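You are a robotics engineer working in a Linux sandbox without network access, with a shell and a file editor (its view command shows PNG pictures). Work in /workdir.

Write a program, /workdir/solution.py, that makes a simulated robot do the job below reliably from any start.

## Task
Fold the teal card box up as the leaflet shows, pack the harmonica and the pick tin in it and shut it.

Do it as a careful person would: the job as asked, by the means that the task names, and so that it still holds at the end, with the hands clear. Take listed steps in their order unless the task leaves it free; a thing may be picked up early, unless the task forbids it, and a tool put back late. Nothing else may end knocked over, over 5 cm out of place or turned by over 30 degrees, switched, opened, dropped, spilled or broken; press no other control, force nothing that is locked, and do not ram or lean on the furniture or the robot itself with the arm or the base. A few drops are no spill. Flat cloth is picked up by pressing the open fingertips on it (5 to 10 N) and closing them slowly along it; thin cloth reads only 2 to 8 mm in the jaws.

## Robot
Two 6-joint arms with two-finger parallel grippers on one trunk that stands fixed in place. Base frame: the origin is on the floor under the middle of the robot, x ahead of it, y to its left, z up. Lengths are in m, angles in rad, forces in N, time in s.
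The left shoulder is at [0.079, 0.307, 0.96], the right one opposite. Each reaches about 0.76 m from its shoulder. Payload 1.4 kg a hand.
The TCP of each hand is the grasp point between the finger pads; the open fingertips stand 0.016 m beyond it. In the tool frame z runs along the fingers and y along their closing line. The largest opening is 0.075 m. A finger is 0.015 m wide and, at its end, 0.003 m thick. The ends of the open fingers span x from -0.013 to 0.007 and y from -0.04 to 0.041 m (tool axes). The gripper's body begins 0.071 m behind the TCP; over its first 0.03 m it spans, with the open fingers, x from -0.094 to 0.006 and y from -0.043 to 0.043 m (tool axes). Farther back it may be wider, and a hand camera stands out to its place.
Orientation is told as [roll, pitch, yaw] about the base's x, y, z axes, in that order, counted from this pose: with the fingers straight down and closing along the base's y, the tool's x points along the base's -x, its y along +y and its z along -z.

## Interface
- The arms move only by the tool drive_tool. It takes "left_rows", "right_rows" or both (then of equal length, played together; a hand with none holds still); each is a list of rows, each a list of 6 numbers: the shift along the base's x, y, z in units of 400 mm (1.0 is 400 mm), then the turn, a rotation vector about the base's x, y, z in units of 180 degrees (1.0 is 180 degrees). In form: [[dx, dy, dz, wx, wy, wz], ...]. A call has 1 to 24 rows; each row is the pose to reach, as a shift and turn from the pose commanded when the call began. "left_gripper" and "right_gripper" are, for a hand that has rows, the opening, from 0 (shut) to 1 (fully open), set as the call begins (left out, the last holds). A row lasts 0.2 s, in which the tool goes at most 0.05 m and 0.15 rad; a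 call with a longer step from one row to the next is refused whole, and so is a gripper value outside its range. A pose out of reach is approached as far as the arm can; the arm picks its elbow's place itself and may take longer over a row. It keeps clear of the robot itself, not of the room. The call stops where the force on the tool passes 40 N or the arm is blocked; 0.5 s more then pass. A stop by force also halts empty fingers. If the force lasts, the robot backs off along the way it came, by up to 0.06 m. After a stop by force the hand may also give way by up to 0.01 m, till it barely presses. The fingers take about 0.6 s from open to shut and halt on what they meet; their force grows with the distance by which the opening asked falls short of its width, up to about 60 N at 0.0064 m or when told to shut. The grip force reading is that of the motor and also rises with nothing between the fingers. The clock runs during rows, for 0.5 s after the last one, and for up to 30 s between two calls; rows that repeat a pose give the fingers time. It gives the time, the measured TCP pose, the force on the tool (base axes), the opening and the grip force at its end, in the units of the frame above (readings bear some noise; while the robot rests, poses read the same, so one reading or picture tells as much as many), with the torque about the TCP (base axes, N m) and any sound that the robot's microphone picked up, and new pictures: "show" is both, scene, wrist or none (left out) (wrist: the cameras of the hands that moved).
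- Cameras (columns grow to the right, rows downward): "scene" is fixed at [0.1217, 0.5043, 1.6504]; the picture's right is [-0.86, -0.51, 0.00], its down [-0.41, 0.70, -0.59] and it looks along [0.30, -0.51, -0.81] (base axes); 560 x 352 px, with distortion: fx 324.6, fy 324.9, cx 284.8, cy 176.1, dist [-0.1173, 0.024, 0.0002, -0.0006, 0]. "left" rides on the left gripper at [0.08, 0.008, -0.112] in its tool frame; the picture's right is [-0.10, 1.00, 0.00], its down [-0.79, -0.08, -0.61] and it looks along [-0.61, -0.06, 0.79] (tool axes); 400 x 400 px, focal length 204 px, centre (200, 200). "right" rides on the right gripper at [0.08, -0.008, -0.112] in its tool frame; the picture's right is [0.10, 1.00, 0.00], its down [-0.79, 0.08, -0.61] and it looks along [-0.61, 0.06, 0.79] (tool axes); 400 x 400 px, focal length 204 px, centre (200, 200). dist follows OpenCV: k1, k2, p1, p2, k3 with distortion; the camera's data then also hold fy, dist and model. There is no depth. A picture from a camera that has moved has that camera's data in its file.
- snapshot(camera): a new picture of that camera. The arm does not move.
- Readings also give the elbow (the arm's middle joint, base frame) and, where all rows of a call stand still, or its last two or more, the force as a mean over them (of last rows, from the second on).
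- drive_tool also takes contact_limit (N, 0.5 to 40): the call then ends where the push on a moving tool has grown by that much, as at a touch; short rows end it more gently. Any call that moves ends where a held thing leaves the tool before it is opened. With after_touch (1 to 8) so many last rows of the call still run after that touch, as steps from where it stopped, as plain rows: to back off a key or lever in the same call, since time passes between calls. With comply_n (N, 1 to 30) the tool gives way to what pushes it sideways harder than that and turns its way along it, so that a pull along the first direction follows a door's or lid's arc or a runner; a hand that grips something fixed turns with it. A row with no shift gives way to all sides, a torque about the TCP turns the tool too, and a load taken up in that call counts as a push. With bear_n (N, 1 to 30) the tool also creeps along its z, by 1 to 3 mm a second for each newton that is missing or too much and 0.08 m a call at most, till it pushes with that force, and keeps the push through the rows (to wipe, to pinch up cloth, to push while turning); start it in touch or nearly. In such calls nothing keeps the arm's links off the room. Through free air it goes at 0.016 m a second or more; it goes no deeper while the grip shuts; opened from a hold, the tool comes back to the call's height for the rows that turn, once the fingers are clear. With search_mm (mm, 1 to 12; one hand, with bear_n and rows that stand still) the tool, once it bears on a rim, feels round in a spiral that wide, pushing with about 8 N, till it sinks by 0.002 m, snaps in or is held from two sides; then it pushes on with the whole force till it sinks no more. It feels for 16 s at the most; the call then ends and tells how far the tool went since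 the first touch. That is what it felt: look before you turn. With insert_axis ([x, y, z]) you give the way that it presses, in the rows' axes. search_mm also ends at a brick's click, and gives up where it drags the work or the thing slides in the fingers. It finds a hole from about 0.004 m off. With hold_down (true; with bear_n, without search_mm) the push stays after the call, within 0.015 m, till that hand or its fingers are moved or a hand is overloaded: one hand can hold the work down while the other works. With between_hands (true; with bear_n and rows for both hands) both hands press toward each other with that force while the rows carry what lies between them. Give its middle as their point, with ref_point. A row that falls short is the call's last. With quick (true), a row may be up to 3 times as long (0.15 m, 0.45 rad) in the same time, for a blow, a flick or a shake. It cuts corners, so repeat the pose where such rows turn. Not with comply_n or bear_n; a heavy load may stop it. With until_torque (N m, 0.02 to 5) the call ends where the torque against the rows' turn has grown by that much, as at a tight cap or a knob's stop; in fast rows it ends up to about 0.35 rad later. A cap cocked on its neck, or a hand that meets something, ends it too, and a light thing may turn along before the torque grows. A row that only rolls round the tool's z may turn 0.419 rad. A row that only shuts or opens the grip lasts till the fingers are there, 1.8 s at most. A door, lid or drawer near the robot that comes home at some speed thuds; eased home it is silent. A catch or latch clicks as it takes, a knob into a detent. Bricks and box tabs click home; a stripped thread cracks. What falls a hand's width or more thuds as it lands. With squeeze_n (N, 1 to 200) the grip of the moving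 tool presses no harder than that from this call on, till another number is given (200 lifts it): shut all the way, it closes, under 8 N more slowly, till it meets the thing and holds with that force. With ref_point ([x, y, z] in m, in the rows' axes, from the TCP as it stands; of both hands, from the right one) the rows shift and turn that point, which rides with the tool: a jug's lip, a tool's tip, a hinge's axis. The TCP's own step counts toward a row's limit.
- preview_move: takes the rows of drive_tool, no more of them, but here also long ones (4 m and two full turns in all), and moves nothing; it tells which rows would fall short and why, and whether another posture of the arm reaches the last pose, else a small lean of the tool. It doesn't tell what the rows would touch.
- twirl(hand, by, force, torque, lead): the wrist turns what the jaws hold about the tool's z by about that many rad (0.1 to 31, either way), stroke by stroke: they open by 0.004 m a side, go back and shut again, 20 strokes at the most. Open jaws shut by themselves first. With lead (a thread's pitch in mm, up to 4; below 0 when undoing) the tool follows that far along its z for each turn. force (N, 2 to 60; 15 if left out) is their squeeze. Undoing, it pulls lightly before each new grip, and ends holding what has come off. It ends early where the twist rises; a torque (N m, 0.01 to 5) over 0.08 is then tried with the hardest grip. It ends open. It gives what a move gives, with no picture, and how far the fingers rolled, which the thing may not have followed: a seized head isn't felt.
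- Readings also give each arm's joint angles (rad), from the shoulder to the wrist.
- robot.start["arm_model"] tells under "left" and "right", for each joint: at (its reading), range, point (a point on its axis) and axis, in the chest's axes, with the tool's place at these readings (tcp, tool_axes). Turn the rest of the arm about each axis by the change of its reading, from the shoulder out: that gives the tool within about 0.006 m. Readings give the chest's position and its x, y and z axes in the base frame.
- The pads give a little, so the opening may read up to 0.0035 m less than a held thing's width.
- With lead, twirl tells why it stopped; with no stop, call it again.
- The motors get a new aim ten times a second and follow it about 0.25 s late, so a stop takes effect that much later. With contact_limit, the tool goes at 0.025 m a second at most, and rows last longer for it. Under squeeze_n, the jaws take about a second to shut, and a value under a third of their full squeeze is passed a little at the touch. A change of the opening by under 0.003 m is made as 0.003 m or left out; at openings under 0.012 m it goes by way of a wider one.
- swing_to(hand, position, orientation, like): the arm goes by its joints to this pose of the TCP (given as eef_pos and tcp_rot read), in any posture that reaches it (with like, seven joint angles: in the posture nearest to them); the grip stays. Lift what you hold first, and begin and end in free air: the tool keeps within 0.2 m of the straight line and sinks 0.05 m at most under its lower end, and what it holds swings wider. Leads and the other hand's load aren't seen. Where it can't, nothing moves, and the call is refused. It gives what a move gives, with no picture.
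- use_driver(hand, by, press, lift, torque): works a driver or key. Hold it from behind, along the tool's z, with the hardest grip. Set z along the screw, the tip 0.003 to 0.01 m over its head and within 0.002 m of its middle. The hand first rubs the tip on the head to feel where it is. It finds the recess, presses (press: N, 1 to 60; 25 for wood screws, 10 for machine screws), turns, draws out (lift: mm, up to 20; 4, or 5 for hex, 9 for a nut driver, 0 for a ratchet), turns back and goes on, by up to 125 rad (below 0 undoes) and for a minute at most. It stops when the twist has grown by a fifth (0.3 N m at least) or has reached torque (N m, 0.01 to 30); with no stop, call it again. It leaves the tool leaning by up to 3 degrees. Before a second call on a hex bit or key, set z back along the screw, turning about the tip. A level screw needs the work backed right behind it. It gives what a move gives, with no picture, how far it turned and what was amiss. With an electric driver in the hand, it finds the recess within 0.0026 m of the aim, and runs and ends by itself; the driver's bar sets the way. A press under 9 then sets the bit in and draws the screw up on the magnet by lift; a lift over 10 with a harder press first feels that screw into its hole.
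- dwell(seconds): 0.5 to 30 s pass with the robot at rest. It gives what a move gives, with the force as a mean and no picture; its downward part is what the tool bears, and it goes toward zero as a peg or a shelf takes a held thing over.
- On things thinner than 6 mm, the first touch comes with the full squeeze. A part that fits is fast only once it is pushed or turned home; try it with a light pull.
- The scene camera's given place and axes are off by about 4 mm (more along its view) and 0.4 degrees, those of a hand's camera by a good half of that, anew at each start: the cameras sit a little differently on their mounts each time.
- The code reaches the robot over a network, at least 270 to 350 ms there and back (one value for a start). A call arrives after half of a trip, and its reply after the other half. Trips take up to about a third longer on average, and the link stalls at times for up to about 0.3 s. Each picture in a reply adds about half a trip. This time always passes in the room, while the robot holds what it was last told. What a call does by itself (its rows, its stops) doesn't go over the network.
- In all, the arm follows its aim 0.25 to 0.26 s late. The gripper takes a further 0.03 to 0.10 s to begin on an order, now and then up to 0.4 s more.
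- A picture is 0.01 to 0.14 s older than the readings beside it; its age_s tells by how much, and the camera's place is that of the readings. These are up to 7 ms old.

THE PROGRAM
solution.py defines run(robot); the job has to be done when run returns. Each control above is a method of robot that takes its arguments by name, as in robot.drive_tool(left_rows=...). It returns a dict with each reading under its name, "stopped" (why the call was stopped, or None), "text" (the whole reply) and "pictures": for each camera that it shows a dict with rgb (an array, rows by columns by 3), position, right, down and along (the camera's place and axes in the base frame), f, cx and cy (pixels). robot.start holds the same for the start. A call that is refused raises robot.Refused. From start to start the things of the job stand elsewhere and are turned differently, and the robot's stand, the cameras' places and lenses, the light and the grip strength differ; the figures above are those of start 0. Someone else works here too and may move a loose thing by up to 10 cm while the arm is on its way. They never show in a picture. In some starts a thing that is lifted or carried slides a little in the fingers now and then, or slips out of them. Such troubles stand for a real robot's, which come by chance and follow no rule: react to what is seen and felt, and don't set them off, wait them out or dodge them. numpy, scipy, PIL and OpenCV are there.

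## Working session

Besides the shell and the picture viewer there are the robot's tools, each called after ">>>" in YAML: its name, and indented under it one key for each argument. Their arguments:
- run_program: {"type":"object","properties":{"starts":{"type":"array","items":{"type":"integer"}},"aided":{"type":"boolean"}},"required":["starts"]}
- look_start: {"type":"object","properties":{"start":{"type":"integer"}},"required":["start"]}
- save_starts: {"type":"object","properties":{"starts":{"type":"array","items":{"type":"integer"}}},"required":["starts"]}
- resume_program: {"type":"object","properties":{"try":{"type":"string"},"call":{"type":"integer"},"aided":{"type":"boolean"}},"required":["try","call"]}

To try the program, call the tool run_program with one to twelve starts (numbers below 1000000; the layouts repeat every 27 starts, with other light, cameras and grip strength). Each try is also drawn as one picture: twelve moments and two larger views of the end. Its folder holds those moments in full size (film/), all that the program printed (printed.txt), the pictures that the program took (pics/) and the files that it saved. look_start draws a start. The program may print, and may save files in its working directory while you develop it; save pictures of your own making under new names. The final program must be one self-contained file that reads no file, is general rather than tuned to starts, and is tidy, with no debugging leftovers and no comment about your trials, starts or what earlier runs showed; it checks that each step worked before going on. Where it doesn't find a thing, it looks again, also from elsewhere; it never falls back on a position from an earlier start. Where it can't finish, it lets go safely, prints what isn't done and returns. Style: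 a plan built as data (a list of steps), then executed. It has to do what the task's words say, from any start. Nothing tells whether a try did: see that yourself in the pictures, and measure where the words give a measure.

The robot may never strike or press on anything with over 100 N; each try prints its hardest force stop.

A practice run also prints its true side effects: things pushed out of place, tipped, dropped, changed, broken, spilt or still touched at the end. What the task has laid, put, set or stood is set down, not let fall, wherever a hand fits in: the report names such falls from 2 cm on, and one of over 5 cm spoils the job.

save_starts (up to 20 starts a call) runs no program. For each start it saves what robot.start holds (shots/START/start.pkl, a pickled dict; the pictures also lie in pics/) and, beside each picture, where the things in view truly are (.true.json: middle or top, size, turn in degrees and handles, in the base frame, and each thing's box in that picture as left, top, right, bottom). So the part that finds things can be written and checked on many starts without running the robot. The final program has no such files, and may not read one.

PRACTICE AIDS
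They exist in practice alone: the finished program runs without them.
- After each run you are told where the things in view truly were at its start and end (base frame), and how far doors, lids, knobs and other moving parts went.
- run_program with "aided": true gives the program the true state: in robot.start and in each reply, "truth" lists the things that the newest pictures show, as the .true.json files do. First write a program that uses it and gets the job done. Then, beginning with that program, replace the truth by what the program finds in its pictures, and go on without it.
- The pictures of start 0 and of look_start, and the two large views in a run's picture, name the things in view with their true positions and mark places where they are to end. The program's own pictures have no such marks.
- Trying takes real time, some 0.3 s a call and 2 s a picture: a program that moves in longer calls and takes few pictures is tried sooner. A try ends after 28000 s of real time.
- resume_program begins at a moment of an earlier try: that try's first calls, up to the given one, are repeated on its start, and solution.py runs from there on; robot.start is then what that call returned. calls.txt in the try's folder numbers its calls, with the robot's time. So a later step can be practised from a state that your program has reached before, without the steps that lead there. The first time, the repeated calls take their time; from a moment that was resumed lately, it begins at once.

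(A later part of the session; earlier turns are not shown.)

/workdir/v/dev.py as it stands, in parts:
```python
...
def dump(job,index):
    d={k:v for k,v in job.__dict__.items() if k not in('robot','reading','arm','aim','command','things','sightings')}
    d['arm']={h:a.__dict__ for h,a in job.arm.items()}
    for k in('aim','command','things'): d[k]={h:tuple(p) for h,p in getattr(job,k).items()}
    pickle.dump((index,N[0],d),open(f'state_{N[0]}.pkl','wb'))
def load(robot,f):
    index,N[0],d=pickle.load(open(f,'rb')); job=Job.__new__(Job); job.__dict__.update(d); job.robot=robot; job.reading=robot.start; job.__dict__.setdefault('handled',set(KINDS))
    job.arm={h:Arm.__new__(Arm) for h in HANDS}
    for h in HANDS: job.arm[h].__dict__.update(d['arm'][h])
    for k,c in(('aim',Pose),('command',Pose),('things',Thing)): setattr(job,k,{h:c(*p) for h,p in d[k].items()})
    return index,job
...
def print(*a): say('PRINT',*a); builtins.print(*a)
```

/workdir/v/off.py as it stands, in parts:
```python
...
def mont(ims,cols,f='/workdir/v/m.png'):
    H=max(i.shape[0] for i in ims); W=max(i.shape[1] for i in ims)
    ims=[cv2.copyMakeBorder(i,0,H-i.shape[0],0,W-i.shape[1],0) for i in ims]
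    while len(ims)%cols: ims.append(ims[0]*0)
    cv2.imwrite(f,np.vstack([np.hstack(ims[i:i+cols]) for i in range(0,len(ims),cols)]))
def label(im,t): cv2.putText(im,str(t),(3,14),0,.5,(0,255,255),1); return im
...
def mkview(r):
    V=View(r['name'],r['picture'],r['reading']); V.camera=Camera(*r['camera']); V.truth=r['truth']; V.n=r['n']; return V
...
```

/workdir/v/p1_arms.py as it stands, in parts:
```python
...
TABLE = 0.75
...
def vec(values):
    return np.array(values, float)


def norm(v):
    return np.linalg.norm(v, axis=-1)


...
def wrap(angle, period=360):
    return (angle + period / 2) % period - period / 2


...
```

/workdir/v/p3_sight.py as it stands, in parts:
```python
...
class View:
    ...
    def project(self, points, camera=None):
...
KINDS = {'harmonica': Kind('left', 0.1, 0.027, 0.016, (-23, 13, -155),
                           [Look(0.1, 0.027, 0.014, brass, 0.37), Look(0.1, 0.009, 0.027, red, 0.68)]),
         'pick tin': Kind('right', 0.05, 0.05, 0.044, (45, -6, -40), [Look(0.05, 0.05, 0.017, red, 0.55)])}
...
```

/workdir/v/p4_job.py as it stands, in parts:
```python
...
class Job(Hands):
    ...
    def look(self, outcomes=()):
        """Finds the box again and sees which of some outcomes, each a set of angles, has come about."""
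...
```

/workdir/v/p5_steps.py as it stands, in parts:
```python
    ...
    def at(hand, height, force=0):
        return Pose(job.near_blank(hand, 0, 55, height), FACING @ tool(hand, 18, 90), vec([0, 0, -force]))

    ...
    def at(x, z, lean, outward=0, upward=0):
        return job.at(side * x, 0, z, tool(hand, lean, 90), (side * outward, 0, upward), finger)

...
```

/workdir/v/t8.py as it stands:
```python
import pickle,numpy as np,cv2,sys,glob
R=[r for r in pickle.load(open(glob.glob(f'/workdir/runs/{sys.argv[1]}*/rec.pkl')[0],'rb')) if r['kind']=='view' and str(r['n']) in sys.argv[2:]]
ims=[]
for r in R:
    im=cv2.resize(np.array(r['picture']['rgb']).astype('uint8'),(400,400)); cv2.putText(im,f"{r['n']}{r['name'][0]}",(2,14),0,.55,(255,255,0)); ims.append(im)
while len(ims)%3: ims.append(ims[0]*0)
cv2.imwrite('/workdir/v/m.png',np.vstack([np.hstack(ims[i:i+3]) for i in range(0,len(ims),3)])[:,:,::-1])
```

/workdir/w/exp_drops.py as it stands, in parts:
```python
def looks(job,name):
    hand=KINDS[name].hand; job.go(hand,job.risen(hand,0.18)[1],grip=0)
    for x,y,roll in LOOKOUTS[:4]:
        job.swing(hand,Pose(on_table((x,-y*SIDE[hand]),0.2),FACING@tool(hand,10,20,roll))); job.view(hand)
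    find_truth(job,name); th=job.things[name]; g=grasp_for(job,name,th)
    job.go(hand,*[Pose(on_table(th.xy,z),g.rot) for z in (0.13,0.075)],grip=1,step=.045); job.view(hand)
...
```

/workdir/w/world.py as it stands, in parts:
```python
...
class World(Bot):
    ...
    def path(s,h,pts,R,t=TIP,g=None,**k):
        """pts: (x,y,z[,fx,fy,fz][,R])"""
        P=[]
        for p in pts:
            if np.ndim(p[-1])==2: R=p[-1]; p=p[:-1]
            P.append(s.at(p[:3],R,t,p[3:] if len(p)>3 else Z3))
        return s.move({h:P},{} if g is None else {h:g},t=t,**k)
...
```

```bash
cd /workdir; awk '/^== .*left ears/{f=1} /^== .*right ears/{f=0} f' runs/102_start119/log.txt | grep -v '!!' | cut -c1-100 | head -24; awk '/^== .*fold the wall top/{f=1} /^== .*back wall/{f=0} f' runs/102_start119/log.txt | grep -E '==|SEEN|aim 21,-14,50' | cut -c1-130;  awk '/^== .*left side/{f=1} /^== .*right side/{f=0} f' runs/102_start110/log.txt | grep -v '!!' | cut -c1-100 | head -20
```

```text
== [117] fold the left ears in (real 415s)
#118 220s r 52,-1,-1 aim 50,0,0 f 0,0,-14 w0.0 | 
#119 224s l -91,-88,24 aim -92,-89,22 f 0,0,0 w45.1 | 
#120 225s l -76,-89,22 aim -76,-87,22 f 0,0,0 w6.0 | 
#121 227s l -72,-87,21 aim -71,-22,22 f 0,0,0 w2.6 |  stopped in row 4 (right hand): the force on th
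#122 231s l -68,-24,22 aim -71,-22,22 f 0,0,0 w5.3 | r 50,-2,-1 aim 50,0,0 f 0,0,-14 w0.0 | 
#123 234s l -68,-25,21 aim -71,-22,22 f 0,0,0 w2.2 | 
#124 237s l -53,-51,21 aim -53,-52,22 f 0,0,0 w11.0 | 
#125 239s l -53,-50,78 aim -53,-52,80 f 0,0,0 w30.0 | 
#126 242s l -86,98,32 aim -92,89,22 f 0,0,0 w45.1 | 
#127 244s l -88,96,30 aim -92,89,22 f 0,0,0 w6.0 | 
#128 250s l -67,24,20 aim -71,22,22 f 0,0,0 w6.0 | 
#129 251s l -70,22,20 aim -71,22,22 f 0,0,0 w6.0 | 
#130 254s l -70,23,21 aim -71,22,22 f 0,0,0 w0.0 | 
#131 257s l -51,52,20 aim -53,52,22 f 0,0,0 w11.0 | 
#132 258s l -53,53,77 aim -53,52,80 f 0,0,0 w30.0 | 
#133 260s r 53,-3,74 aim 50,0,80 f 0,0,0 w0.0 | 
#134 264s l -88,57,177 aim -92,57,180 f 0,0,0 w0.0 | r 94,4,173 aim 90,3,180 f 0,0,0 w0.0 | 
   SEEN (418,7,271.9) rs=82 ls=73 rfe=-9 lfe=84 rbe=-8 lbe=-5 wt=2 iw=4 [3.4s] share 1.00
== [136] fold the left ears in (real 494s)
#137 272s r 56,1,-1 aim 50,-0,0 f 0,0,-14 w0.0 | 
#138 275s l -94,90,26 aim -96,89,22 f 0,0,0 w44.6 | 
#139 278s l -89,92,27 aim -96,89,22 f 0,0,0 w5.0 | 
#140 283s l -68,31,24 aim -75,22,22 f 0,0,0 w5.0 | 
== [175] fold the wall top over (real 645s)
#180 389s r 31,-30,58 aim 21,-14,50 f -0,0,-4 w53.8 | 
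#181 391s r 31,-31,54 aim 21,-14,50 f 0,0,-13 w53.8 | 
   SEEN (413,-2,-89.5) rs=84 ls=84 rfe=84 lfe=85 rbe=87 lbe=84 fw=52 wt=38 [3.4s] share 0.98
== [187] lock the inner wall (real 677s)
#190 413s r 29,-28,55 aim 21,-14,50 f 0,0,-4 w54.0 | 
#191 415s r 41,-34,19 aim 21,-14,50 f 0,0,-13 w54.5 | 
   SEEN (412,-2,-89.4) rs=84 ls=84 rfe=84 lfe=83 rbe=86 lbe=83 fw=45 wt=45 iw=34 [2.4s] share 0.95
== [197] lock the inner wall (real 707s)
#200 436s r 28,-19,41 aim 21,-14,50 f 0,0,-4 w53.5 | 
   SEEN (413,-3,-90.7) rs=89 ls=89 rfe=90 lfe=90 rbe=86 lbe=84 fw=89 wt=87 iw=92 [3.2s] share 0.95
== [82] fold the left side up (real 328s)
#83 156s l -146,-0,28 aim -148,-0,25 f 0,0,0 w38.1 | r 23,-3,-1 aim 20,0,0 f 0,0,-17 w0.0 | 
#84 158s l -147,-2,-2 aim -146,0,0 f 0,0,-7 w37.8 | 
#85 160s l -125,-1,-1 aim -132,0,0 f 13,-0,-7 w38.8 | 
#86 162s l -119,-1,13 aim -126,-0,21 f 14,0,-1 w38.8 | 
#87 163s l -115,-1,21 aim -126,-0,21 f 15,0,0 w38.8 | 
#88 164s l -45,-3,40 aim -126,-0,21 f 15,-0,1 w38.1 | 
#89 165s l -153,2,24 aim -150,-0,30 f 0,0,0 w38.1 | 
#90 168s l -124,0,0 aim -130,0,0 f 4,0,-2 w38.1 | 
#91 170s l -114,0,26 aim -114,-0,33 f 2,-0,2 w38.1 | 
#92 172s l -67,-1,15 aim -51,-0,13 f 1,-0,-2 w38.1 | 
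#93 173s l -66,-1,14 aim -51,-0,13 f 2,-0,-5 w38.1 | 
#94 174s l -66,-1,13 aim -51,-0,13 f 2,-0,-7 w37.8 | 
#95 175s l -66,-1,13 aim -51,-0,13 f 3,-0,-8 w37.8 | 
#96 177s l -66,-1,13 aim -51,-0,13 f 3,-0,-9 w37.8 | 
#97 179s l -66,-1,13 aim -51,-0,13 f 3,-0,-9 w37.8 | 
#98 182s l -135,-0,82 aim -135,0,85 f 0,0,0 w38.1 | 
#99 184s r 17,0,77 aim 16,0,80 f 0,0,0 w0.0 | 
#100 187s l -95,54,179 aim -94,54,180 f 0,0,0 w0.0 | r 89,6,176 aim 90,6,180 f 0,0,0 w0.0 | 
   SEEN (419,-6,265.7) ls=81 rfe=2 rbe=2 [0.9s] share 0.99
```

```bash
cd /workdir; python3 v/t8.py 102_start116 253 262 268 277 283 292; cat v/t15.py | head -40
```

```text
exec(open('/workdir/v/off.py').read())
V,T=load_rec(sys.argv[1]); t=[t for t in T if int(sys.argv[2]) in t['ns']][0]
views=[mkview(V[n]) for n in t['ns']]; print('prior',show_state(t['prior']))
_fit=fit
def fit(views,state,*a):
    r=_fit(views,state,*a); print(show_state(state)[-42:],'->',show_state(r.state)[-42:],round(r.merit),sum(misplaced_pixels(v,c,r.state) for v,c in zip(views,r.cameras)),f'{r.share:.2f}',r.doubtful); return r
r=recognise(views,t['prior'],t['loose'],*t['args'][0])
```

View /workdir/v/m.png

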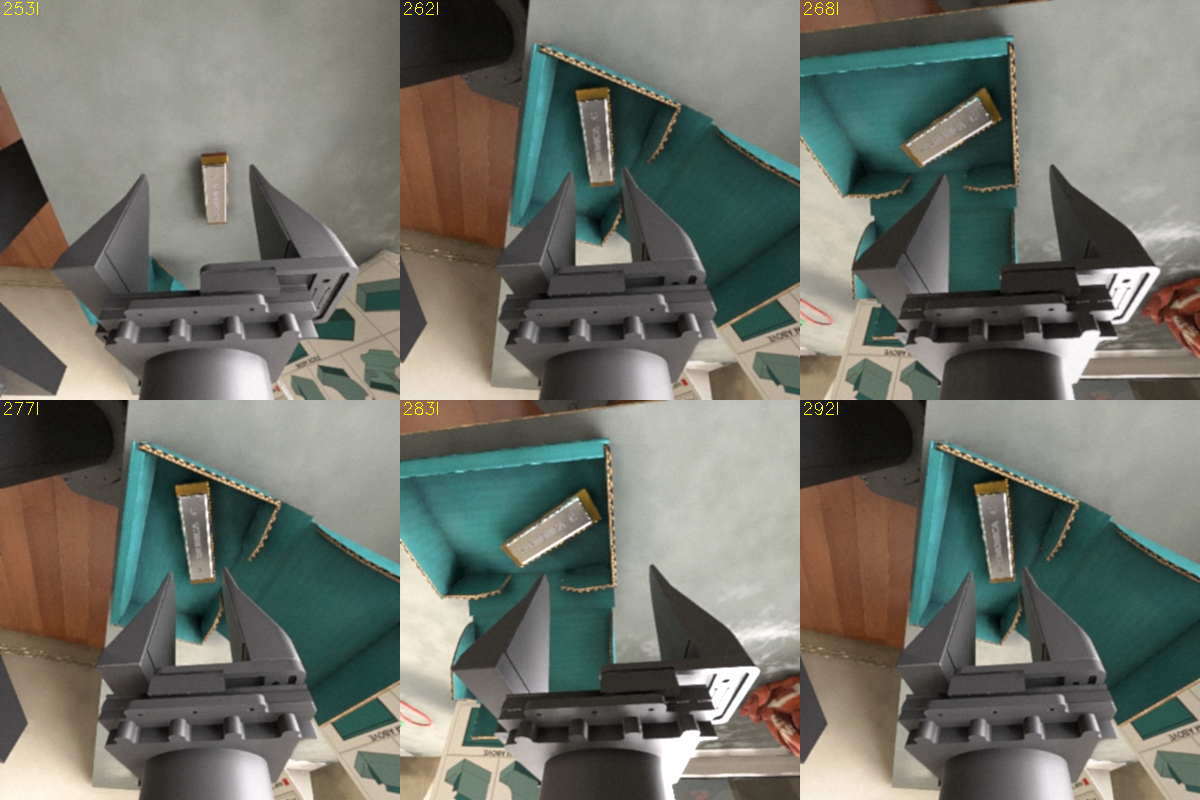

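```bash
cd /workdir; grep -l "spot_thing\|scan_for" v/t*.py; cat v/off.py; for f in $(grep -l "spot_thing\|scan_for" v/t*.py | tail -2); do echo "--- $f"; cat $f; done; du -sh runs; df -h . | tail -1
```

```text
v/t11.py
v/t6.py
import pickle,json,glob,sys,time,os
exec(''.join(open(f).read() for f in sorted(glob.glob('/workdir/v/p[1-6]_*.py'))))
np.set_printoptions(precision=3,suppress=True,linewidth=220)
def shot_truth(s):
    T={}
    for f in glob.glob(f'/workdir/shots/{s}/pics/*.true.json'):
        for t in json.load(open(f))['things']: T[t['name']]=t
    return T
def draw(view,state,cam=None,sc=2):
    cam=cam or view.camera; im=cv2.resize(view.picture['rgb'][...,::-1],None,fx=sc,fy=sc,interpolation=cv2.INTER_CUBIC)
    e=visible_edges(state,view,cam); s,w=match(view,e,3)
    cv2.drawContours(im,[(c*sc).astype(np.int32) for c in cv2.findContours(view.hidden.astype('u1'),cv2.RETR_LIST,cv2.CHAIN_APPROX_SIMPLE)[0]],-1,(255,0,0),1)
    for q,b,g in zip(e.pixels,e.against_card,(w>0)&(abs(s)<1.5)): cv2.circle(im,tuple(int(a) for a in q*sc),1,((255,255,255) if b else (0,255,255)) if g else (0,0,255),-1)
    return im if view.name=='scene' else im[::-1,::-1].copy()
def mont(ims,cols,f='/workdir/v/m.png'):
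    H=max(i.shape[0] for i in ims); W=max(i.shape[1] for i in ims)
    ims=[cv2.copyMakeBorder(i,0,H-i.shape[0],0,W-i.shape[1],0) for i in ims]
    while len(ims)%cols: ims.append(ims[0]*0)
    cv2.imwrite(f,np.vstack([np.hstack(ims[i:i+cols]) for i in range(0,len(ims),cols)]))
def label(im,t): cv2.putText(im,str(t),(3,14),0,.5,(0,255,255),1); return im
def load_rec(run):
    d=glob.glob(f'/workdir/runs/{run}*')[0]; R=pickle.load(open(d+'/rec.pkl','rb')); return {r['n']:r for r in R if r['kind']=='view'},[r for r in R if r['kind']=='track']
def mkview(r):
    V=View(r['name'],r['picture'],r['reading']); V.camera=Camera(*r['camera']); V.truth=r['truth']; V.n=r['n']; return V
def truth_state(s,views):
    T={}; s=s.copy()
    for V in views: T.update(V.truth)
    b=T.get('teal card box') or T.get('teal card box inside')
    if b: s[:2]=(b.get('centre') or b.get('top'))[:2]; s[2]+=np.radians(wrap(b['yaw']-np.degrees(s[2])))
    for n in SLOT:
        if 'teal card box '+n in T: s[SLOT[n]]=np.radians(T['teal card box '+n]['now'])
    return s
def short(n): return ''.join(w[0] for w in n.split())
def show_state(s): return f'({s[0]*1e3:.0f},{s[1]*1e3:.0f},{np.degrees(s[2]):.1f}) '+' '.join(f'{short(n)}={np.degrees(s[SLOT[n]]):.0f}' for n in SLOT if abs(s[SLOT[n]])>.03)
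--- v/t11.py
exec(open('/workdir/v/off.py').read())
K=KINDS['pick tin'].looks[0]; good=[]; bad=[]
for d in sorted(glob.glob('/workdir/runs/08[69]*')+glob.glob('/workdir/runs/090*')+glob.glob('/workdir/runs/078*')):
    log=open(d+'/log.txt').read(); ns=set(map(int,re.findall(r'SPOT #(\d+)',log)))
    for r in [r for r in pickle.load(open(d+'/rec.pkl','rb')) if r['kind']=='view' and r['name']!='scene' and (r['n'] in ns or d[14:17] in('089','090'))][:40]:
        v=mkview(r); t=r['truth'].get('pick tin'); s,th=spot_thing(v,K,vec([.45,.2 if r['name']=='left' else -.2]),.28)
        (good if t and norm(th.xy-t['centre'][:2])<.025 else bad).append(round(float(s),2))
print(sorted(good)[:20],len(good),sorted(bad)[-12:])
--- v/t6.py
exec(open('/workdir/v/off.py').read())
for run in ['068_start0','068_start6','068_start13','068_start16']:
    V,T=load_rec(run); d=glob.glob(f'/workdir/runs/{run}*')[0]
    f=sorted(glob.glob(d+'/state_*.pkl'),key=lambda f:int(f.split('_')[-1][:-4]))[-1]; st=pickle.load(open(f,'rb'))[2]
    job=Job.__new__(Job); job.scene_change=st['scene_change']; job.arm={h:Arm.__new__(Arm) for h in HANDS}
    for h in HANDS: job.arm[h].__dict__.update(st['arm'][h])
    ns=sorted(V); ns=ns[:3]+[n for n in ns[3:] if V[n]['step'][:5]=='clear' or 'things' in V[n]['step']]
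    for n in ns:
        v=job.correct(mkview(V[n])); m=f'{run} {n} {v.name:5} '
        for name,k in KINDS.items():
            t0=time.time(); sc,th=spot_thing(v,k,vec([.45,-.22*SIDE[k.hand]]),.25); t=v.truth.get(name)
            m+=f'| {name[:4]} {sc:.2f} '+(f'err {np.round((th.xy-t["centre"][:2])*1e3)} {wrap(th.heading-t["yaw"],180)*(name[0]=="h"):.0f}' if t else f'unseen {np.round(th.xy*1e3)}')+f' {time.time()-t0:.1f}s '
        print(m)
4.4G	runs
/dev/vda        252G  5.9G   76G   8% /
```

```bash
cd /workdir; cat > v/h1.py <<'E'
exec(open('/workdir/v/off.py').read())
D=[]
for d in sorted(glob.glob('/workdir/runs/*')):
    no=int(os.path.basename(d)[:3])
    if no<78 or not os.path.exists(d+'/rec.pkl'): continue
    log=open(d+'/log.txt').read(); L=re.findall(r'SPOT #(\d+) (harmonica|pick tin)(/edge)? ([\d.]+) at (-?\d+),(-?\d+) (-?\d+)(.*)',log)
    if not L: continue
    V={r['n']:r for r in pickle.load(open(d+'/rec.pkl','rb')) if r['kind']=='view'}; seen=set()
    for n,name,edge,sc,x,y,h,rest in L:
        n=int(n)
        if n in seen or edge: continue
        seen.add(n); r=V[n]; t=r['truth'].get(name); ref=None
        if t and t['tilt']>10: continue
        xy=vec([x,y])/1e3; h=int(h)
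        if t: ref=(xy,h) if norm(xy-t['centre'][:2])<.025 and (name[0]=='p' or abs(wrap(h-t['yaw'],180))<10) else (vec(t['centre'][:2]),t['yaw'])
        elif r['truth']: continue
        elif no==102 and d.endswith('116') and n in(262,277): ref=(vec([.366,.024]),115)
        elif float(sc)>.37: ref=(xy,h)
        else: continue
        D.append((f'{no}_{d.split("start")[1]}#{n}',name,r,ref))
pickle.dump(D,open('/workdir/v/spots.pkl','wb')); print(len(D),sum(x[1][0]=='h' for x in D))
E
python3 v/h1.py
cat > v/h2.py <<'E'
exec(open('/workdir/v/off.py').read())
D=pickle.load(open('/workdir/v/spots.pkl','rb')); look=KINDS['harmonica'].looks[0]; grid=.002; span=.12
reach,rim=int(span/grid),int(.065/grid); size=2*reach+1
cells=np.mgrid[-reach-rim:reach+rim+1,-reach-rim:reach+rim+1].transpose(1,2,0); M=[]
for tag,name,r,ref in D:
    if name[0]!='h': continue
    view=mkview(r); pixels=view.project(np.dstack([ref[0]+cells*grid,np.full(cells.shape[:2],TABLE+look.rim)]))
    rgb=np.dstack([view.at(c,pixels) for c in view.rgb.transpose(2,0,1)]).astype('f4')
    M.append((tag,ref,rgb,r['box']))
pickle.dump(M,open('/workdir/v/spotmaps.pkl','wb'))
ims=[label(cv2.resize(np.nan_to_num(cv2.warpAffine(m[2],cv2.getRotationMatrix2D((92,92),-m[1][1]+90,1),(185,185))[72:113,55:130,::-1]).astype('u1'),None,fx=2,fy=2),m[0]) for m in M[::2]][:96]
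mont(ims,8); print(len(M))
E
python3 v/h2.py
```

```text
310 167
167
```

View /workdir/v/m.png

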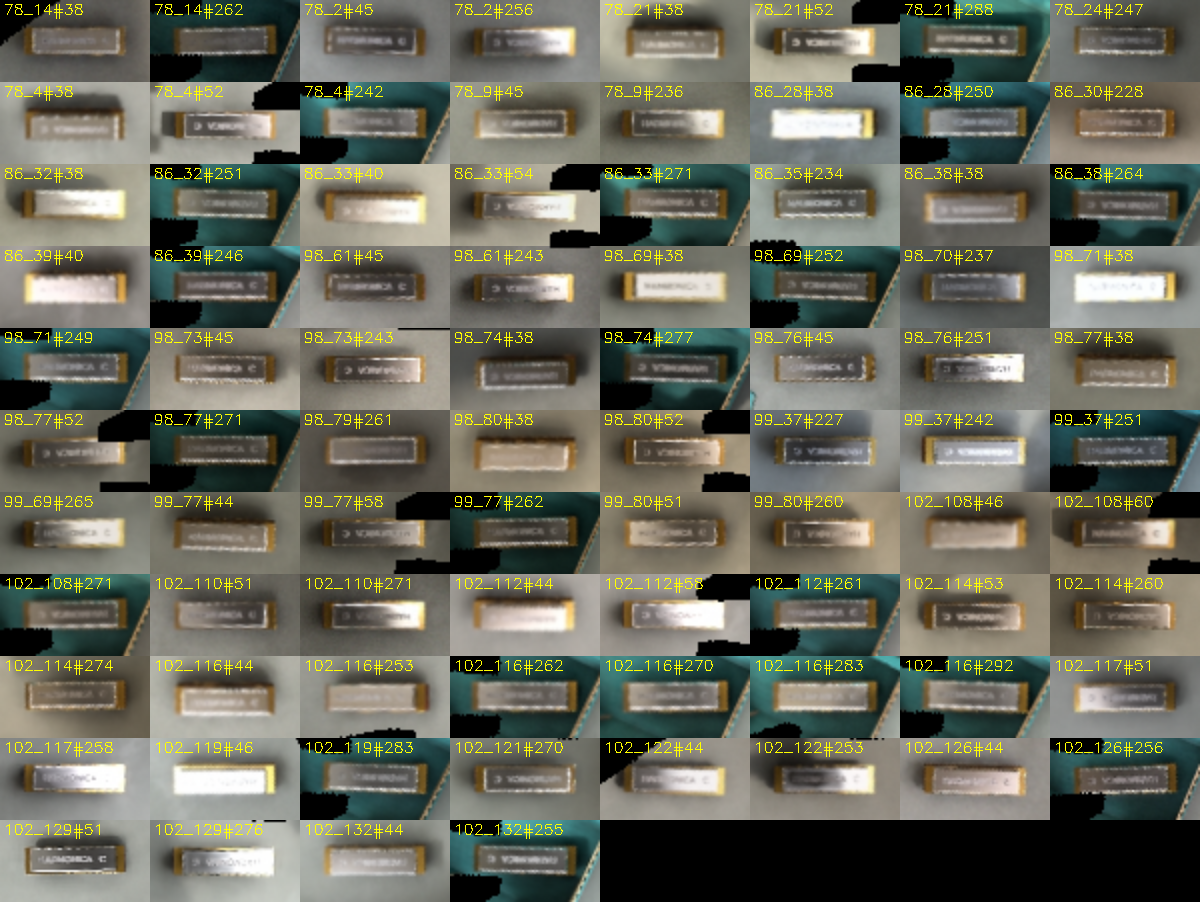

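```bash
cd /workdir; wc -l v/p[1-6]_*.py v/dev.py; cat v/mk; cat v/p3_sight.py
```

```text
  300 v/p1_arms.py
  108 v/p2_card.py
  304 v/p3_sight.py
  225 v/p4_job.py
  609 v/p5_steps.py
   86 v/p6_plan.py
  161 v/dev.py
 1793 total
#!/bin/bash
cd /workdir; cat v/p[1-6]_*.py v/dev.py > solution.py; [ -f v/exp.py ] && cat v/exp.py >> solution.py; echo "CFG.update($1)" >> solution.py; python3 -m py_compile solution.py


# ---------------------------------------------------------------- pictures

def cuboid(xs, ys, zs):
    return vec([(x, y, z) for x in xs for y in ys for z in zs]) / 1000


def hand_hulls(width):
    """Convex pieces that cover a gripper, in its tool axes."""
    half = width * 500
    hulls = [cuboid((-90, 6), (-41, 41), (-71, -100)), cuboid((-75, -12), (-31, 31), (-105, -250))]
    for sign in (1, -1):
        cuts = [cuboid((back, 6), (sign * half, sign * (half + thick)), (z,))
                for back, thick, z in ((-10, 3, 16), (-24, 9, -15), (-45, 21, -48), (-85, 23, -71))]
        hulls += [np.r_[a, b] for a, b in zip(cuts, cuts[1:])]
        hulls.append(cuboid((-85, 6), (0, sign * (half + 23)), (-71, -80)))
    return hulls


CAMERA_HULLS = [cuboid((68, 92), (-20, 20), (-124, -100)),
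                np.r_[cuboid((70, 78), (-12, 12), (-118, -110)), cuboid((-14, -12), (-5, 5), (-140, -130))]]
Camera = namedtuple('Camera', 'place axes')


def sample(image, pixels):
    return map_coordinates(image, [pixels[..., 1] - 0.5, pixels[..., 0] - 0.5], order=1, cval=np.nan)


class View:
    """A picture, where it was taken from, and which of its pixels the robot hides."""

    def __init__(self, name, picture, reading):
        self.name, self.picture, self.reading = name, picture, reading
        axes = np.c_[picture['right'], picture['down'], picture['along']]
        self.given = self.camera = Camera(vec(picture['position']), Rotation.from_matrix(axes).as_matrix())
        self.rgb = rgb = picture['rgb'].astype('f4')
        teal = (rgb[..., 1:].mean(-1) - rgb[..., 0]) / (rgb.mean(-1) + 20)
        self.teal = cv2.GaussianBlur(teal, (0, 0), 0.6)
        self.light = cv2.GaussianBlur(np.log(rgb[..., 1:].mean(-1) + 8), (0, 0), 0.6)
        self.hidden = np.maximum(*[self.arm_mask(hand) for hand in HANDS]).astype('f4')

    def arm_mask(self, hand):
        pose, own = read_pose(self.reading, hand), hand == self.name
        hulls = hand_hulls(self.reading[hand + '_width']) + ([] if own else CAMERA_HULLS)
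        hulls = [hull @ pose.rot.T + pose.point for hull in hulls]
        if not own:
            joints = [pose.point + pose.rot @ [-0.044, 0, -0.24], vec(self.reading[hand + '_elbow']),
                      vec([0.07, -0.3 * SIDE[hand], 0.93])]
            link = cuboid(*[(-45, 45)] * 3)
            hulls += [np.r_[a + link, b + link] for a, b in zip(joints, joints[1:])]
        mask = np.zeros(self.teal.shape, 'u1')
        for hull in hulls:
            depth = (hull - self.given.place) @ self.given.axes[:, 2] - 0.01
            front, behind = hull[depth >= 0], hull[depth < 0]
            share = depth[depth >= 0, None] / (depth[depth >= 0, None] - depth[depth < 0])
            cut = front[:, None] + (behind - front[:, None]) * share[..., None]
            if len(front):
                pixels = np.clip(self.project(np.r_[front, cut.reshape(-1, 3)], self.given), -8000, 8000)
                cv2.fillConvexPoly(mask, cv2.convexHull(np.round(pixels).astype(np.int32)), 1)
        margin = 9 if own else 5 if self.name == 'scene' else 19
        return cv2.dilate(mask, np.ones((margin, margin), 'u1'))

    def project(self, points, camera=None):
        camera, picture = camera or self.camera, self.picture
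        local = (points - camera.place) @ camera.axes
        plane = local[..., :2] / np.maximum(local[..., 2:], 1e-3)
        if 'dist' in picture:
            k1, k2, _, _, k3 = picture['dist']
            square = np.minimum((plane ** 2).sum(-1, keepdims=True), 2)
            plane = plane * (1 + k1 * square + k2 * square ** 2 + k3 * square ** 3)
        return plane * [picture['f'], picture.get('fy', picture['f'])] + [picture['cx'], picture['cy']]

    def at(self, image, pixels):
        """An image's values at pixels; NaN outside it and where the robot is in the way."""
        return np.where(sample(self.hidden, pixels) == 0, sample(image, pixels), np.nan)

    def nudged(self, change):
        """The camera shifted by change[:3] and turned by change[3:], a hand's about its fingertips."""
        place, axes = self.camera
        centre, rot = place + axes[:, 2] * self.lever(), turn(change[3:])
        return Camera(centre + rot @ (place - centre) + change[:3], rot @ axes)

    def lever(self):
        return 0 if self.name == 'scene' else 0.14


# ---------------------------------------------------------------- finding the box

TEAL = 0.2  # a pixel that is more teal than this shows card
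FAINT = 0.4  # what an edge of card against card counts for, beside one against the table
Edges = namedtuple('Edges', 'points owners pixels normals against_card')


def search(views, state, span, turns):
    """The state with the box shifted and turned to where the views show the most of it as teal."""
    grid, rim = 0.005, 56
    inner = (EDGE - 0.004 * EDGE_NORMAL)[::3]
    points = placed(panel_frames(np.r_[0, 0, 0, state[3:]]), inner, EDGE_OWNER[::3])
    levels = np.round((points[:, 2] - TABLE) / 0.008).astype(int)
    reach = int(span / grid)
    cells = np.mgrid[-reach - rim:reach + rim + 1, -reach - rim:reach + rim + 1].transpose(1, 2, 0)
    maps = {}
    for level in set(levels):
        plane = np.dstack([state[:2] + cells * grid, np.full(cells.shape[:2], TABLE + level * 0.008)])
        maps[level] = sum(np.nan_to_num(np.clip((view.at(view.teal, view.project(plane)) - TEAL) * 12, -1.5, 1))
                          for view in views).astype('f4')
    best, size = (-np.inf, state), 2 * reach + 1
    for yaw in state[2] + np.radians(turns):
        corners = np.round(points @ turn([0, 0, yaw])[:2].T / grid).astype(int) + rim
        score = sum(maps[level][i:i + size, j:j + size] for level, (i, j) in zip(levels, corners))
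        if score.max() > best[0]:
            shift = (vec(np.unravel_index(score.argmax(), score.shape)) - reach) * grid
            best = score.max(), np.r_[state[:2] + shift, yaw, state[3:]]
    return best[1]


def visible_edges(state, view, camera):
    """The edge samples that should show in a view."""
    frames = rots, _ = panel_frames(state)
    outward, face = np.einsum('nij,nj->ni', rots[EDGE_OWNER], EDGE_NORMAL), rots[EDGE_OWNER, :, 2]
    sight = placed(frames, EDGE, EDGE_OWNER) - camera.place
    distance, rays = norm(sight), unit(sight)
    facing = (rays * face).sum(1)
    local = EDGE - np.outer(np.sign(facing), [0, 0, THICKNESS / 2])
    points, tangent = placed(frames, local, EDGE_OWNER), np.cross(face, outward)
    pixels = view.project(points, camera)
    normals = unit((view.project(points + tangent / 1000, camera) - pixels)[:, ::-1] * [1, -1])
    normals *= np.sign(((view.project(points + outward / 1000, camera) - pixels) * normals).sum(1))[:, None]
    inside = (pixels > 3).all(1) & (pixels < vec(view.teal.shape[::-1]) - 3).all(1)
    k = np.flatnonzero(inside & (sample(view.hidden, pixels) == 0) & (abs(facing) > 0.12))
    aside = unit(np.cross(tangent[k], rays[k]))
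    aside *= np.sign((aside * outward[k]).sum(1))[:, None] / view.picture['f']
    within, near, far = [cast(frames, camera.place, rays[k] + aside * pixel) for pixel in (-1, 1.5, 3)]
    beyond = np.minimum(near, far)
    within[np.arange(len(k)), EDGE_OWNER[k]] = beyond[np.arange(len(k)), EDGE_OWNER[k]] = np.inf
    gap = beyond.min(1) - distance[k]
    flush = (abs((rots[beyond.argmin(1), :, 2] * face[k]).sum(1)) > 0.93) & (gap < 0.012)
    keep = (within.min(1) > distance[k] - 0.0015) & ~flush & (gap > -0.012)
    k = k[keep]
    return Edges(local[k], EDGE_OWNER[k], pixels[k], normals[k], np.isfinite(gap[keep]))


def match(view, edges, reach):
    """How far along its normal each edge sample finds an edge in the picture, and how clearly."""
    steps = np.arange(-reach - 1, reach + 1.01, 0.25)
    pixels = edges.pixels[:, None] + edges.normals[:, None] * steps[:, None]
    teal, light = view.at(view.teal, pixels), sample(view.light, pixels)
    border = (teal[:, :-8] - teal[:, 8:]) / 0.3 * (teal[:, :-8] > 0.15)
    shade = abs(light[:, :-8] - light[:, 8:]) / 0.25 * (np.minimum(teal[:, :-8], teal[:, 8:]) > TEAL)
    strength = np.nan_to_num(np.where(edges.against_card[:, None], np.fmax(border, shade), border))
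    steps = steps[4:-4]
    best = (strength * np.exp(-0.5 * (steps / (1.2 * reach)) ** 2)).argmax(1)
    weight = np.clip((strength[np.arange(len(best)), best] - 0.3) / 0.4, 0, 1) * (best > 0) * (best < len(steps) - 1)
    return steps[best], weight


Fit = namedtuple('Fit', 'state cameras information merit share doubtful')


def fit(views, state, spread, camera_spread, reaches):
    """Fits the box's state and the views' cameras to the edges in the pictures.

    The spreads tell how far each may be off. The result weighs the edge samples found against those
    missed, gives the share of the outline that was found, and names the panels that fit badly.
    """
    size = len(state)
    prior = np.r_[state, np.zeros(6 * len(views))]
    stiffness = np.r_[spread, np.tile(np.repeat(camera_spread, 3), len(views))] ** -2.0
    guess = prior.copy()
    for reach in reaches:
        parts = []
        nearby = [panel_frames(guess[:size] + change) for change in np.r_[np.zeros((1, size)), np.eye(size) * 1e-5]]
        for index, view in enumerate(views):
            first = size + 6 * index
            change = guess[first:first + 6]
            camera = view.nudged(change)
            edges = visible_edges(guess[:size], view, camera)
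            offsets, weights = match(view, edges, reach)
            points = [placed(frames, edges.points, edges.owners) for frames in nearby]
            moved = ([view.project(p, camera) for p in points[1:]]
                     + [view.project(points[0], view.nudged(change + e)) for e in np.eye(6) * 1e-5])
            jacobian = np.zeros((len(offsets), len(guess)))
            jacobian[:, np.r_[:size, first:first + 6]] = ((vec(moved) - edges.pixels) * edges.normals).sum(2).T / 1e-5
            parts.append((offsets, weights, jacobian, edges.owners, edges.against_card))
        offsets, weights, jacobian, owners, faint = [np.concatenate(part) for part in zip(*parts)]
        weights = weights * np.where(faint, 0.5, 1)
        step = np.zeros(len(guess))
        for scale in np.geomspace(reach, max(0.6, reach / 5), 7):
            robust = weights / (1 + ((offsets - jacobian @ step) / scale) ** 2) / max(1.5, scale) ** 2
            information = jacobian.T @ (jacobian * robust[:, None]) + np.diag(stiffness)
            step = np.linalg.solve(information, jacobian.T @ (robust * offsets) - (guess - prior) * stiffness)
        guess = guess + step
    in_place = (weights > 0) & (abs(offsets - jacobian @ step) < 1.5)
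    cameras = [view.nudged(change) for view, change in zip(views, guess[size:].reshape(-1, 6))]
    seen, found = [np.bincount(chosen, minlength=len(NAMES)) for chosen in (owners, owners[in_place])]
    doubtful = [name for index, name in enumerate(NAMES) if index and 3 * found[index] < 2 * seen[index] - 10]
    merit = np.where(in_place, np.where(faint, FAINT, 1), np.where(faint, -0.25, -2)).sum()
    return Fit(guess[:size], cameras, information, merit, in_place[~faint].sum() / max((~faint).sum(), 80), doubtful)


def fit_camera(view, state, rough):
    """Fits one view's camera to the flat blank; if that is only roughly known, finds it in the view first."""
    if rough:
        state = search([view], state, 0.04, range(-9, 10, 3))
    return fit([view], state, np.full(len(state), 1e-6), (0.012, 0.06), (12, 8, 5, 3, 2)[not rough:])


def misplaced_pixels(view, camera, state):
    """The number of pixels that are teal outside the box's silhouette, or not teal inside it."""
    silhouette = np.zeros(view.teal.shape, 'u1')
    for rot, shift, panel in zip(*panel_frames(state), PANELS.values()):
        corners = view.project(vec(panel.outline) / 1000 @ rot[:, :2].T + shift, camera)
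        cv2.fillConvexPoly(silhouette, np.clip(corners, -8000, 8000).astype(np.int32), 1)
    differs = (silhouette != (view.teal > TEAL)) & (view.hidden == 0)
    return cv2.erode(differs.astype('u1'), np.ones((3, 3), 'u1')).sum()


def recognise(views, before, outcomes, span, turns):
    """The best fit of the box after a step, whose outcomes are sets of angles, the likeliest first."""
    def judged(state, loose):
        fixed = LOCKED if is_standing(state) else {}
        spread = np.r_[0.01, 0.01, 0.05, [1e-4 if name in fixed else 0.1 if name in loose else 0.04 for name in SLOT]]
        result = fit(views, refolded(state, fixed), spread, (0.0016, 0.006), (10, 7, 5, 3, 2))
        wrong = sum(misplaced_pixels(view, camera, result.state) for view, camera in zip(views, result.cameras))
        return result._replace(merit=result.merit - wrong / 20,
                               doubtful=[name for name in result.doubtful if name not in fixed])

    tried = [judged(search(views, refolded(before, angles), span, turns), angles) for angles in [*outcomes, {}]]
    best = max(tried, key=lambda result: result.merit + 20 * (result is tried[0]))
    for _ in range(4):
        best = judged(best.state, best.doubtful)
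        suspects = sorted(best.doubtful, key=lambda name: not any(name in angles for angles in outcomes))
        rivals = [judged(refolded(best.state, {panel: angle}), [panel])
                  for panel in suspects[:2] if best.share > 0.5 for angle in range(-45, 100, 20)]
        rivals = [rival for rival in rivals if rival.merit > best.merit + 20]
        if not rivals:
            break
        best = max(rivals, key=lambda rival: rival.merit)
    return best


# ---------------------------------------------------------------- finding the harmonica and the pick tin

def brass(rgb):
    return np.minimum(rgb[..., 1], 1.2 * rgb[..., 0]) - rgb[..., 2] - np.maximum(0, rgb[..., 0] - 1.5 * rgb[..., 1])


def red(rgb):
    return rgb[..., 0] - rgb[..., 1:].max(-1)


# rim: the height of the outline, within which the tint shows
Look = namedtuple('Look', 'length width rim tint least_score')
# in_box: X and Y of its place, and the heading of the hand that lays it there; looks: lying flat, then on edge
Kind = namedtuple('Kind', 'hand length width least_width in_box looks')
KINDS = {'harmonica': Kind('left', 0.1, 0.027, 0.016, (-23, 13, -155),
                           [Look(0.1, 0.027, 0.014, brass, 0.37), Look(0.1, 0.009, 0.027, red, 0.68)]),
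         'pick tin': Kind('right', 0.05, 0.05, 0.044, (45, -6, -40), [Look(0.05, 0.05, 0.017, red, 0.55)])}
Thing = namedtuple('Thing', 'xy heading')


def half_outline(look):
    """Points halfway around a thing that lies along x, and their outward normals, in stretches."""
    if look.length == look.width:
        normals = vec(cos_sin(np.arange(0, 180, 12))).T
        return [(part * look.width / 2, part) for part in (normals[:8], normals[8:])]
    return [(vec([(x * look.length, look.width / 2) for x in np.linspace(-0.45, 0.45, 10)]), vec([(0, 1)] * 10)),
            (vec([(look.length / 2, y * look.width) for y in np.linspace(-0.35, 0.35, 6)]), vec([(1, 0)] * 6))]


def scan_for(view, look, centre, span, grid, headings):
    """The place near a centre where an outline shows best, and alike on opposite sides, and how well it does."""
    reach, rim = int(span / grid), int(0.065 / grid)
    cells = np.mgrid[-reach - rim:reach + rim + 1, -reach - rim:reach + rim + 1].transpose(1, 2, 0)
    pixels = view.project(np.dstack([centre + cells * grid, np.full(cells.shape[:2], TABLE + look.rim)]))
    rgb = np.dstack([view.at(channel, pixels) for channel in view.rgb.transpose(2, 0, 1)]).astype('f4')
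    rgb = cv2.GaussianBlur(rgb, (0, 0), 0.001 / grid)
    light = rgb.mean(-1) + 20
    maps = np.stack([np.log(light) / 0.3, np.clip(look.tint(rgb) / light / 0.35, 0, 2)])
    best, size, stretches = (-np.inf, None), 2 * reach + 1, half_outline(look)

    def shown(points, normals, heading):
        probes = (points[:, None] + normals[:, None] * [[-0.002], [0.003], [0.008]]) @ rot_z(heading)[:2, :2].T
        total = 0
        for corners in np.round(probes / grid).astype(int) + rim:
            inner, outer, beyond = [maps[:, i:i + size, j:j + size] for i, j in corners]
            edge = 0.4 * np.minimum(abs(inner[0] - outer[0]), 1) + np.clip(inner[1] - outer[1], -1, 1)
            total += np.nan_to_num(edge - 0.3 * np.minimum(abs(outer - beyond).sum(0), 1))
        return total / sum(2 * len(points) for points, _ in stretches)

    for heading in headings:
        pairs = [(shown(*stretch, heading), shown(*stretch, heading + 180)) for stretch in stretches]
        score = sum(one + other - 0.4 * abs(one - other) for one, other in pairs)
        if score.max() > best[0]:
            shift = (vec(np.unravel_index(score.argmax(), score.shape)) - reach) * grid
            best = score.max(), Thing(centre + shift, heading)
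    return best


def spot_thing(view, look, centre, span):
    is_long = look.length > look.width
    _, rough = scan_for(view, look, centre, span, 0.002, range(0, 180, 5) if is_long else [0])
    return scan_for(view, look, rough.xy, 0.005, 0.0005, rough.heading + np.arange(-4, 5) if is_long else [0])
```

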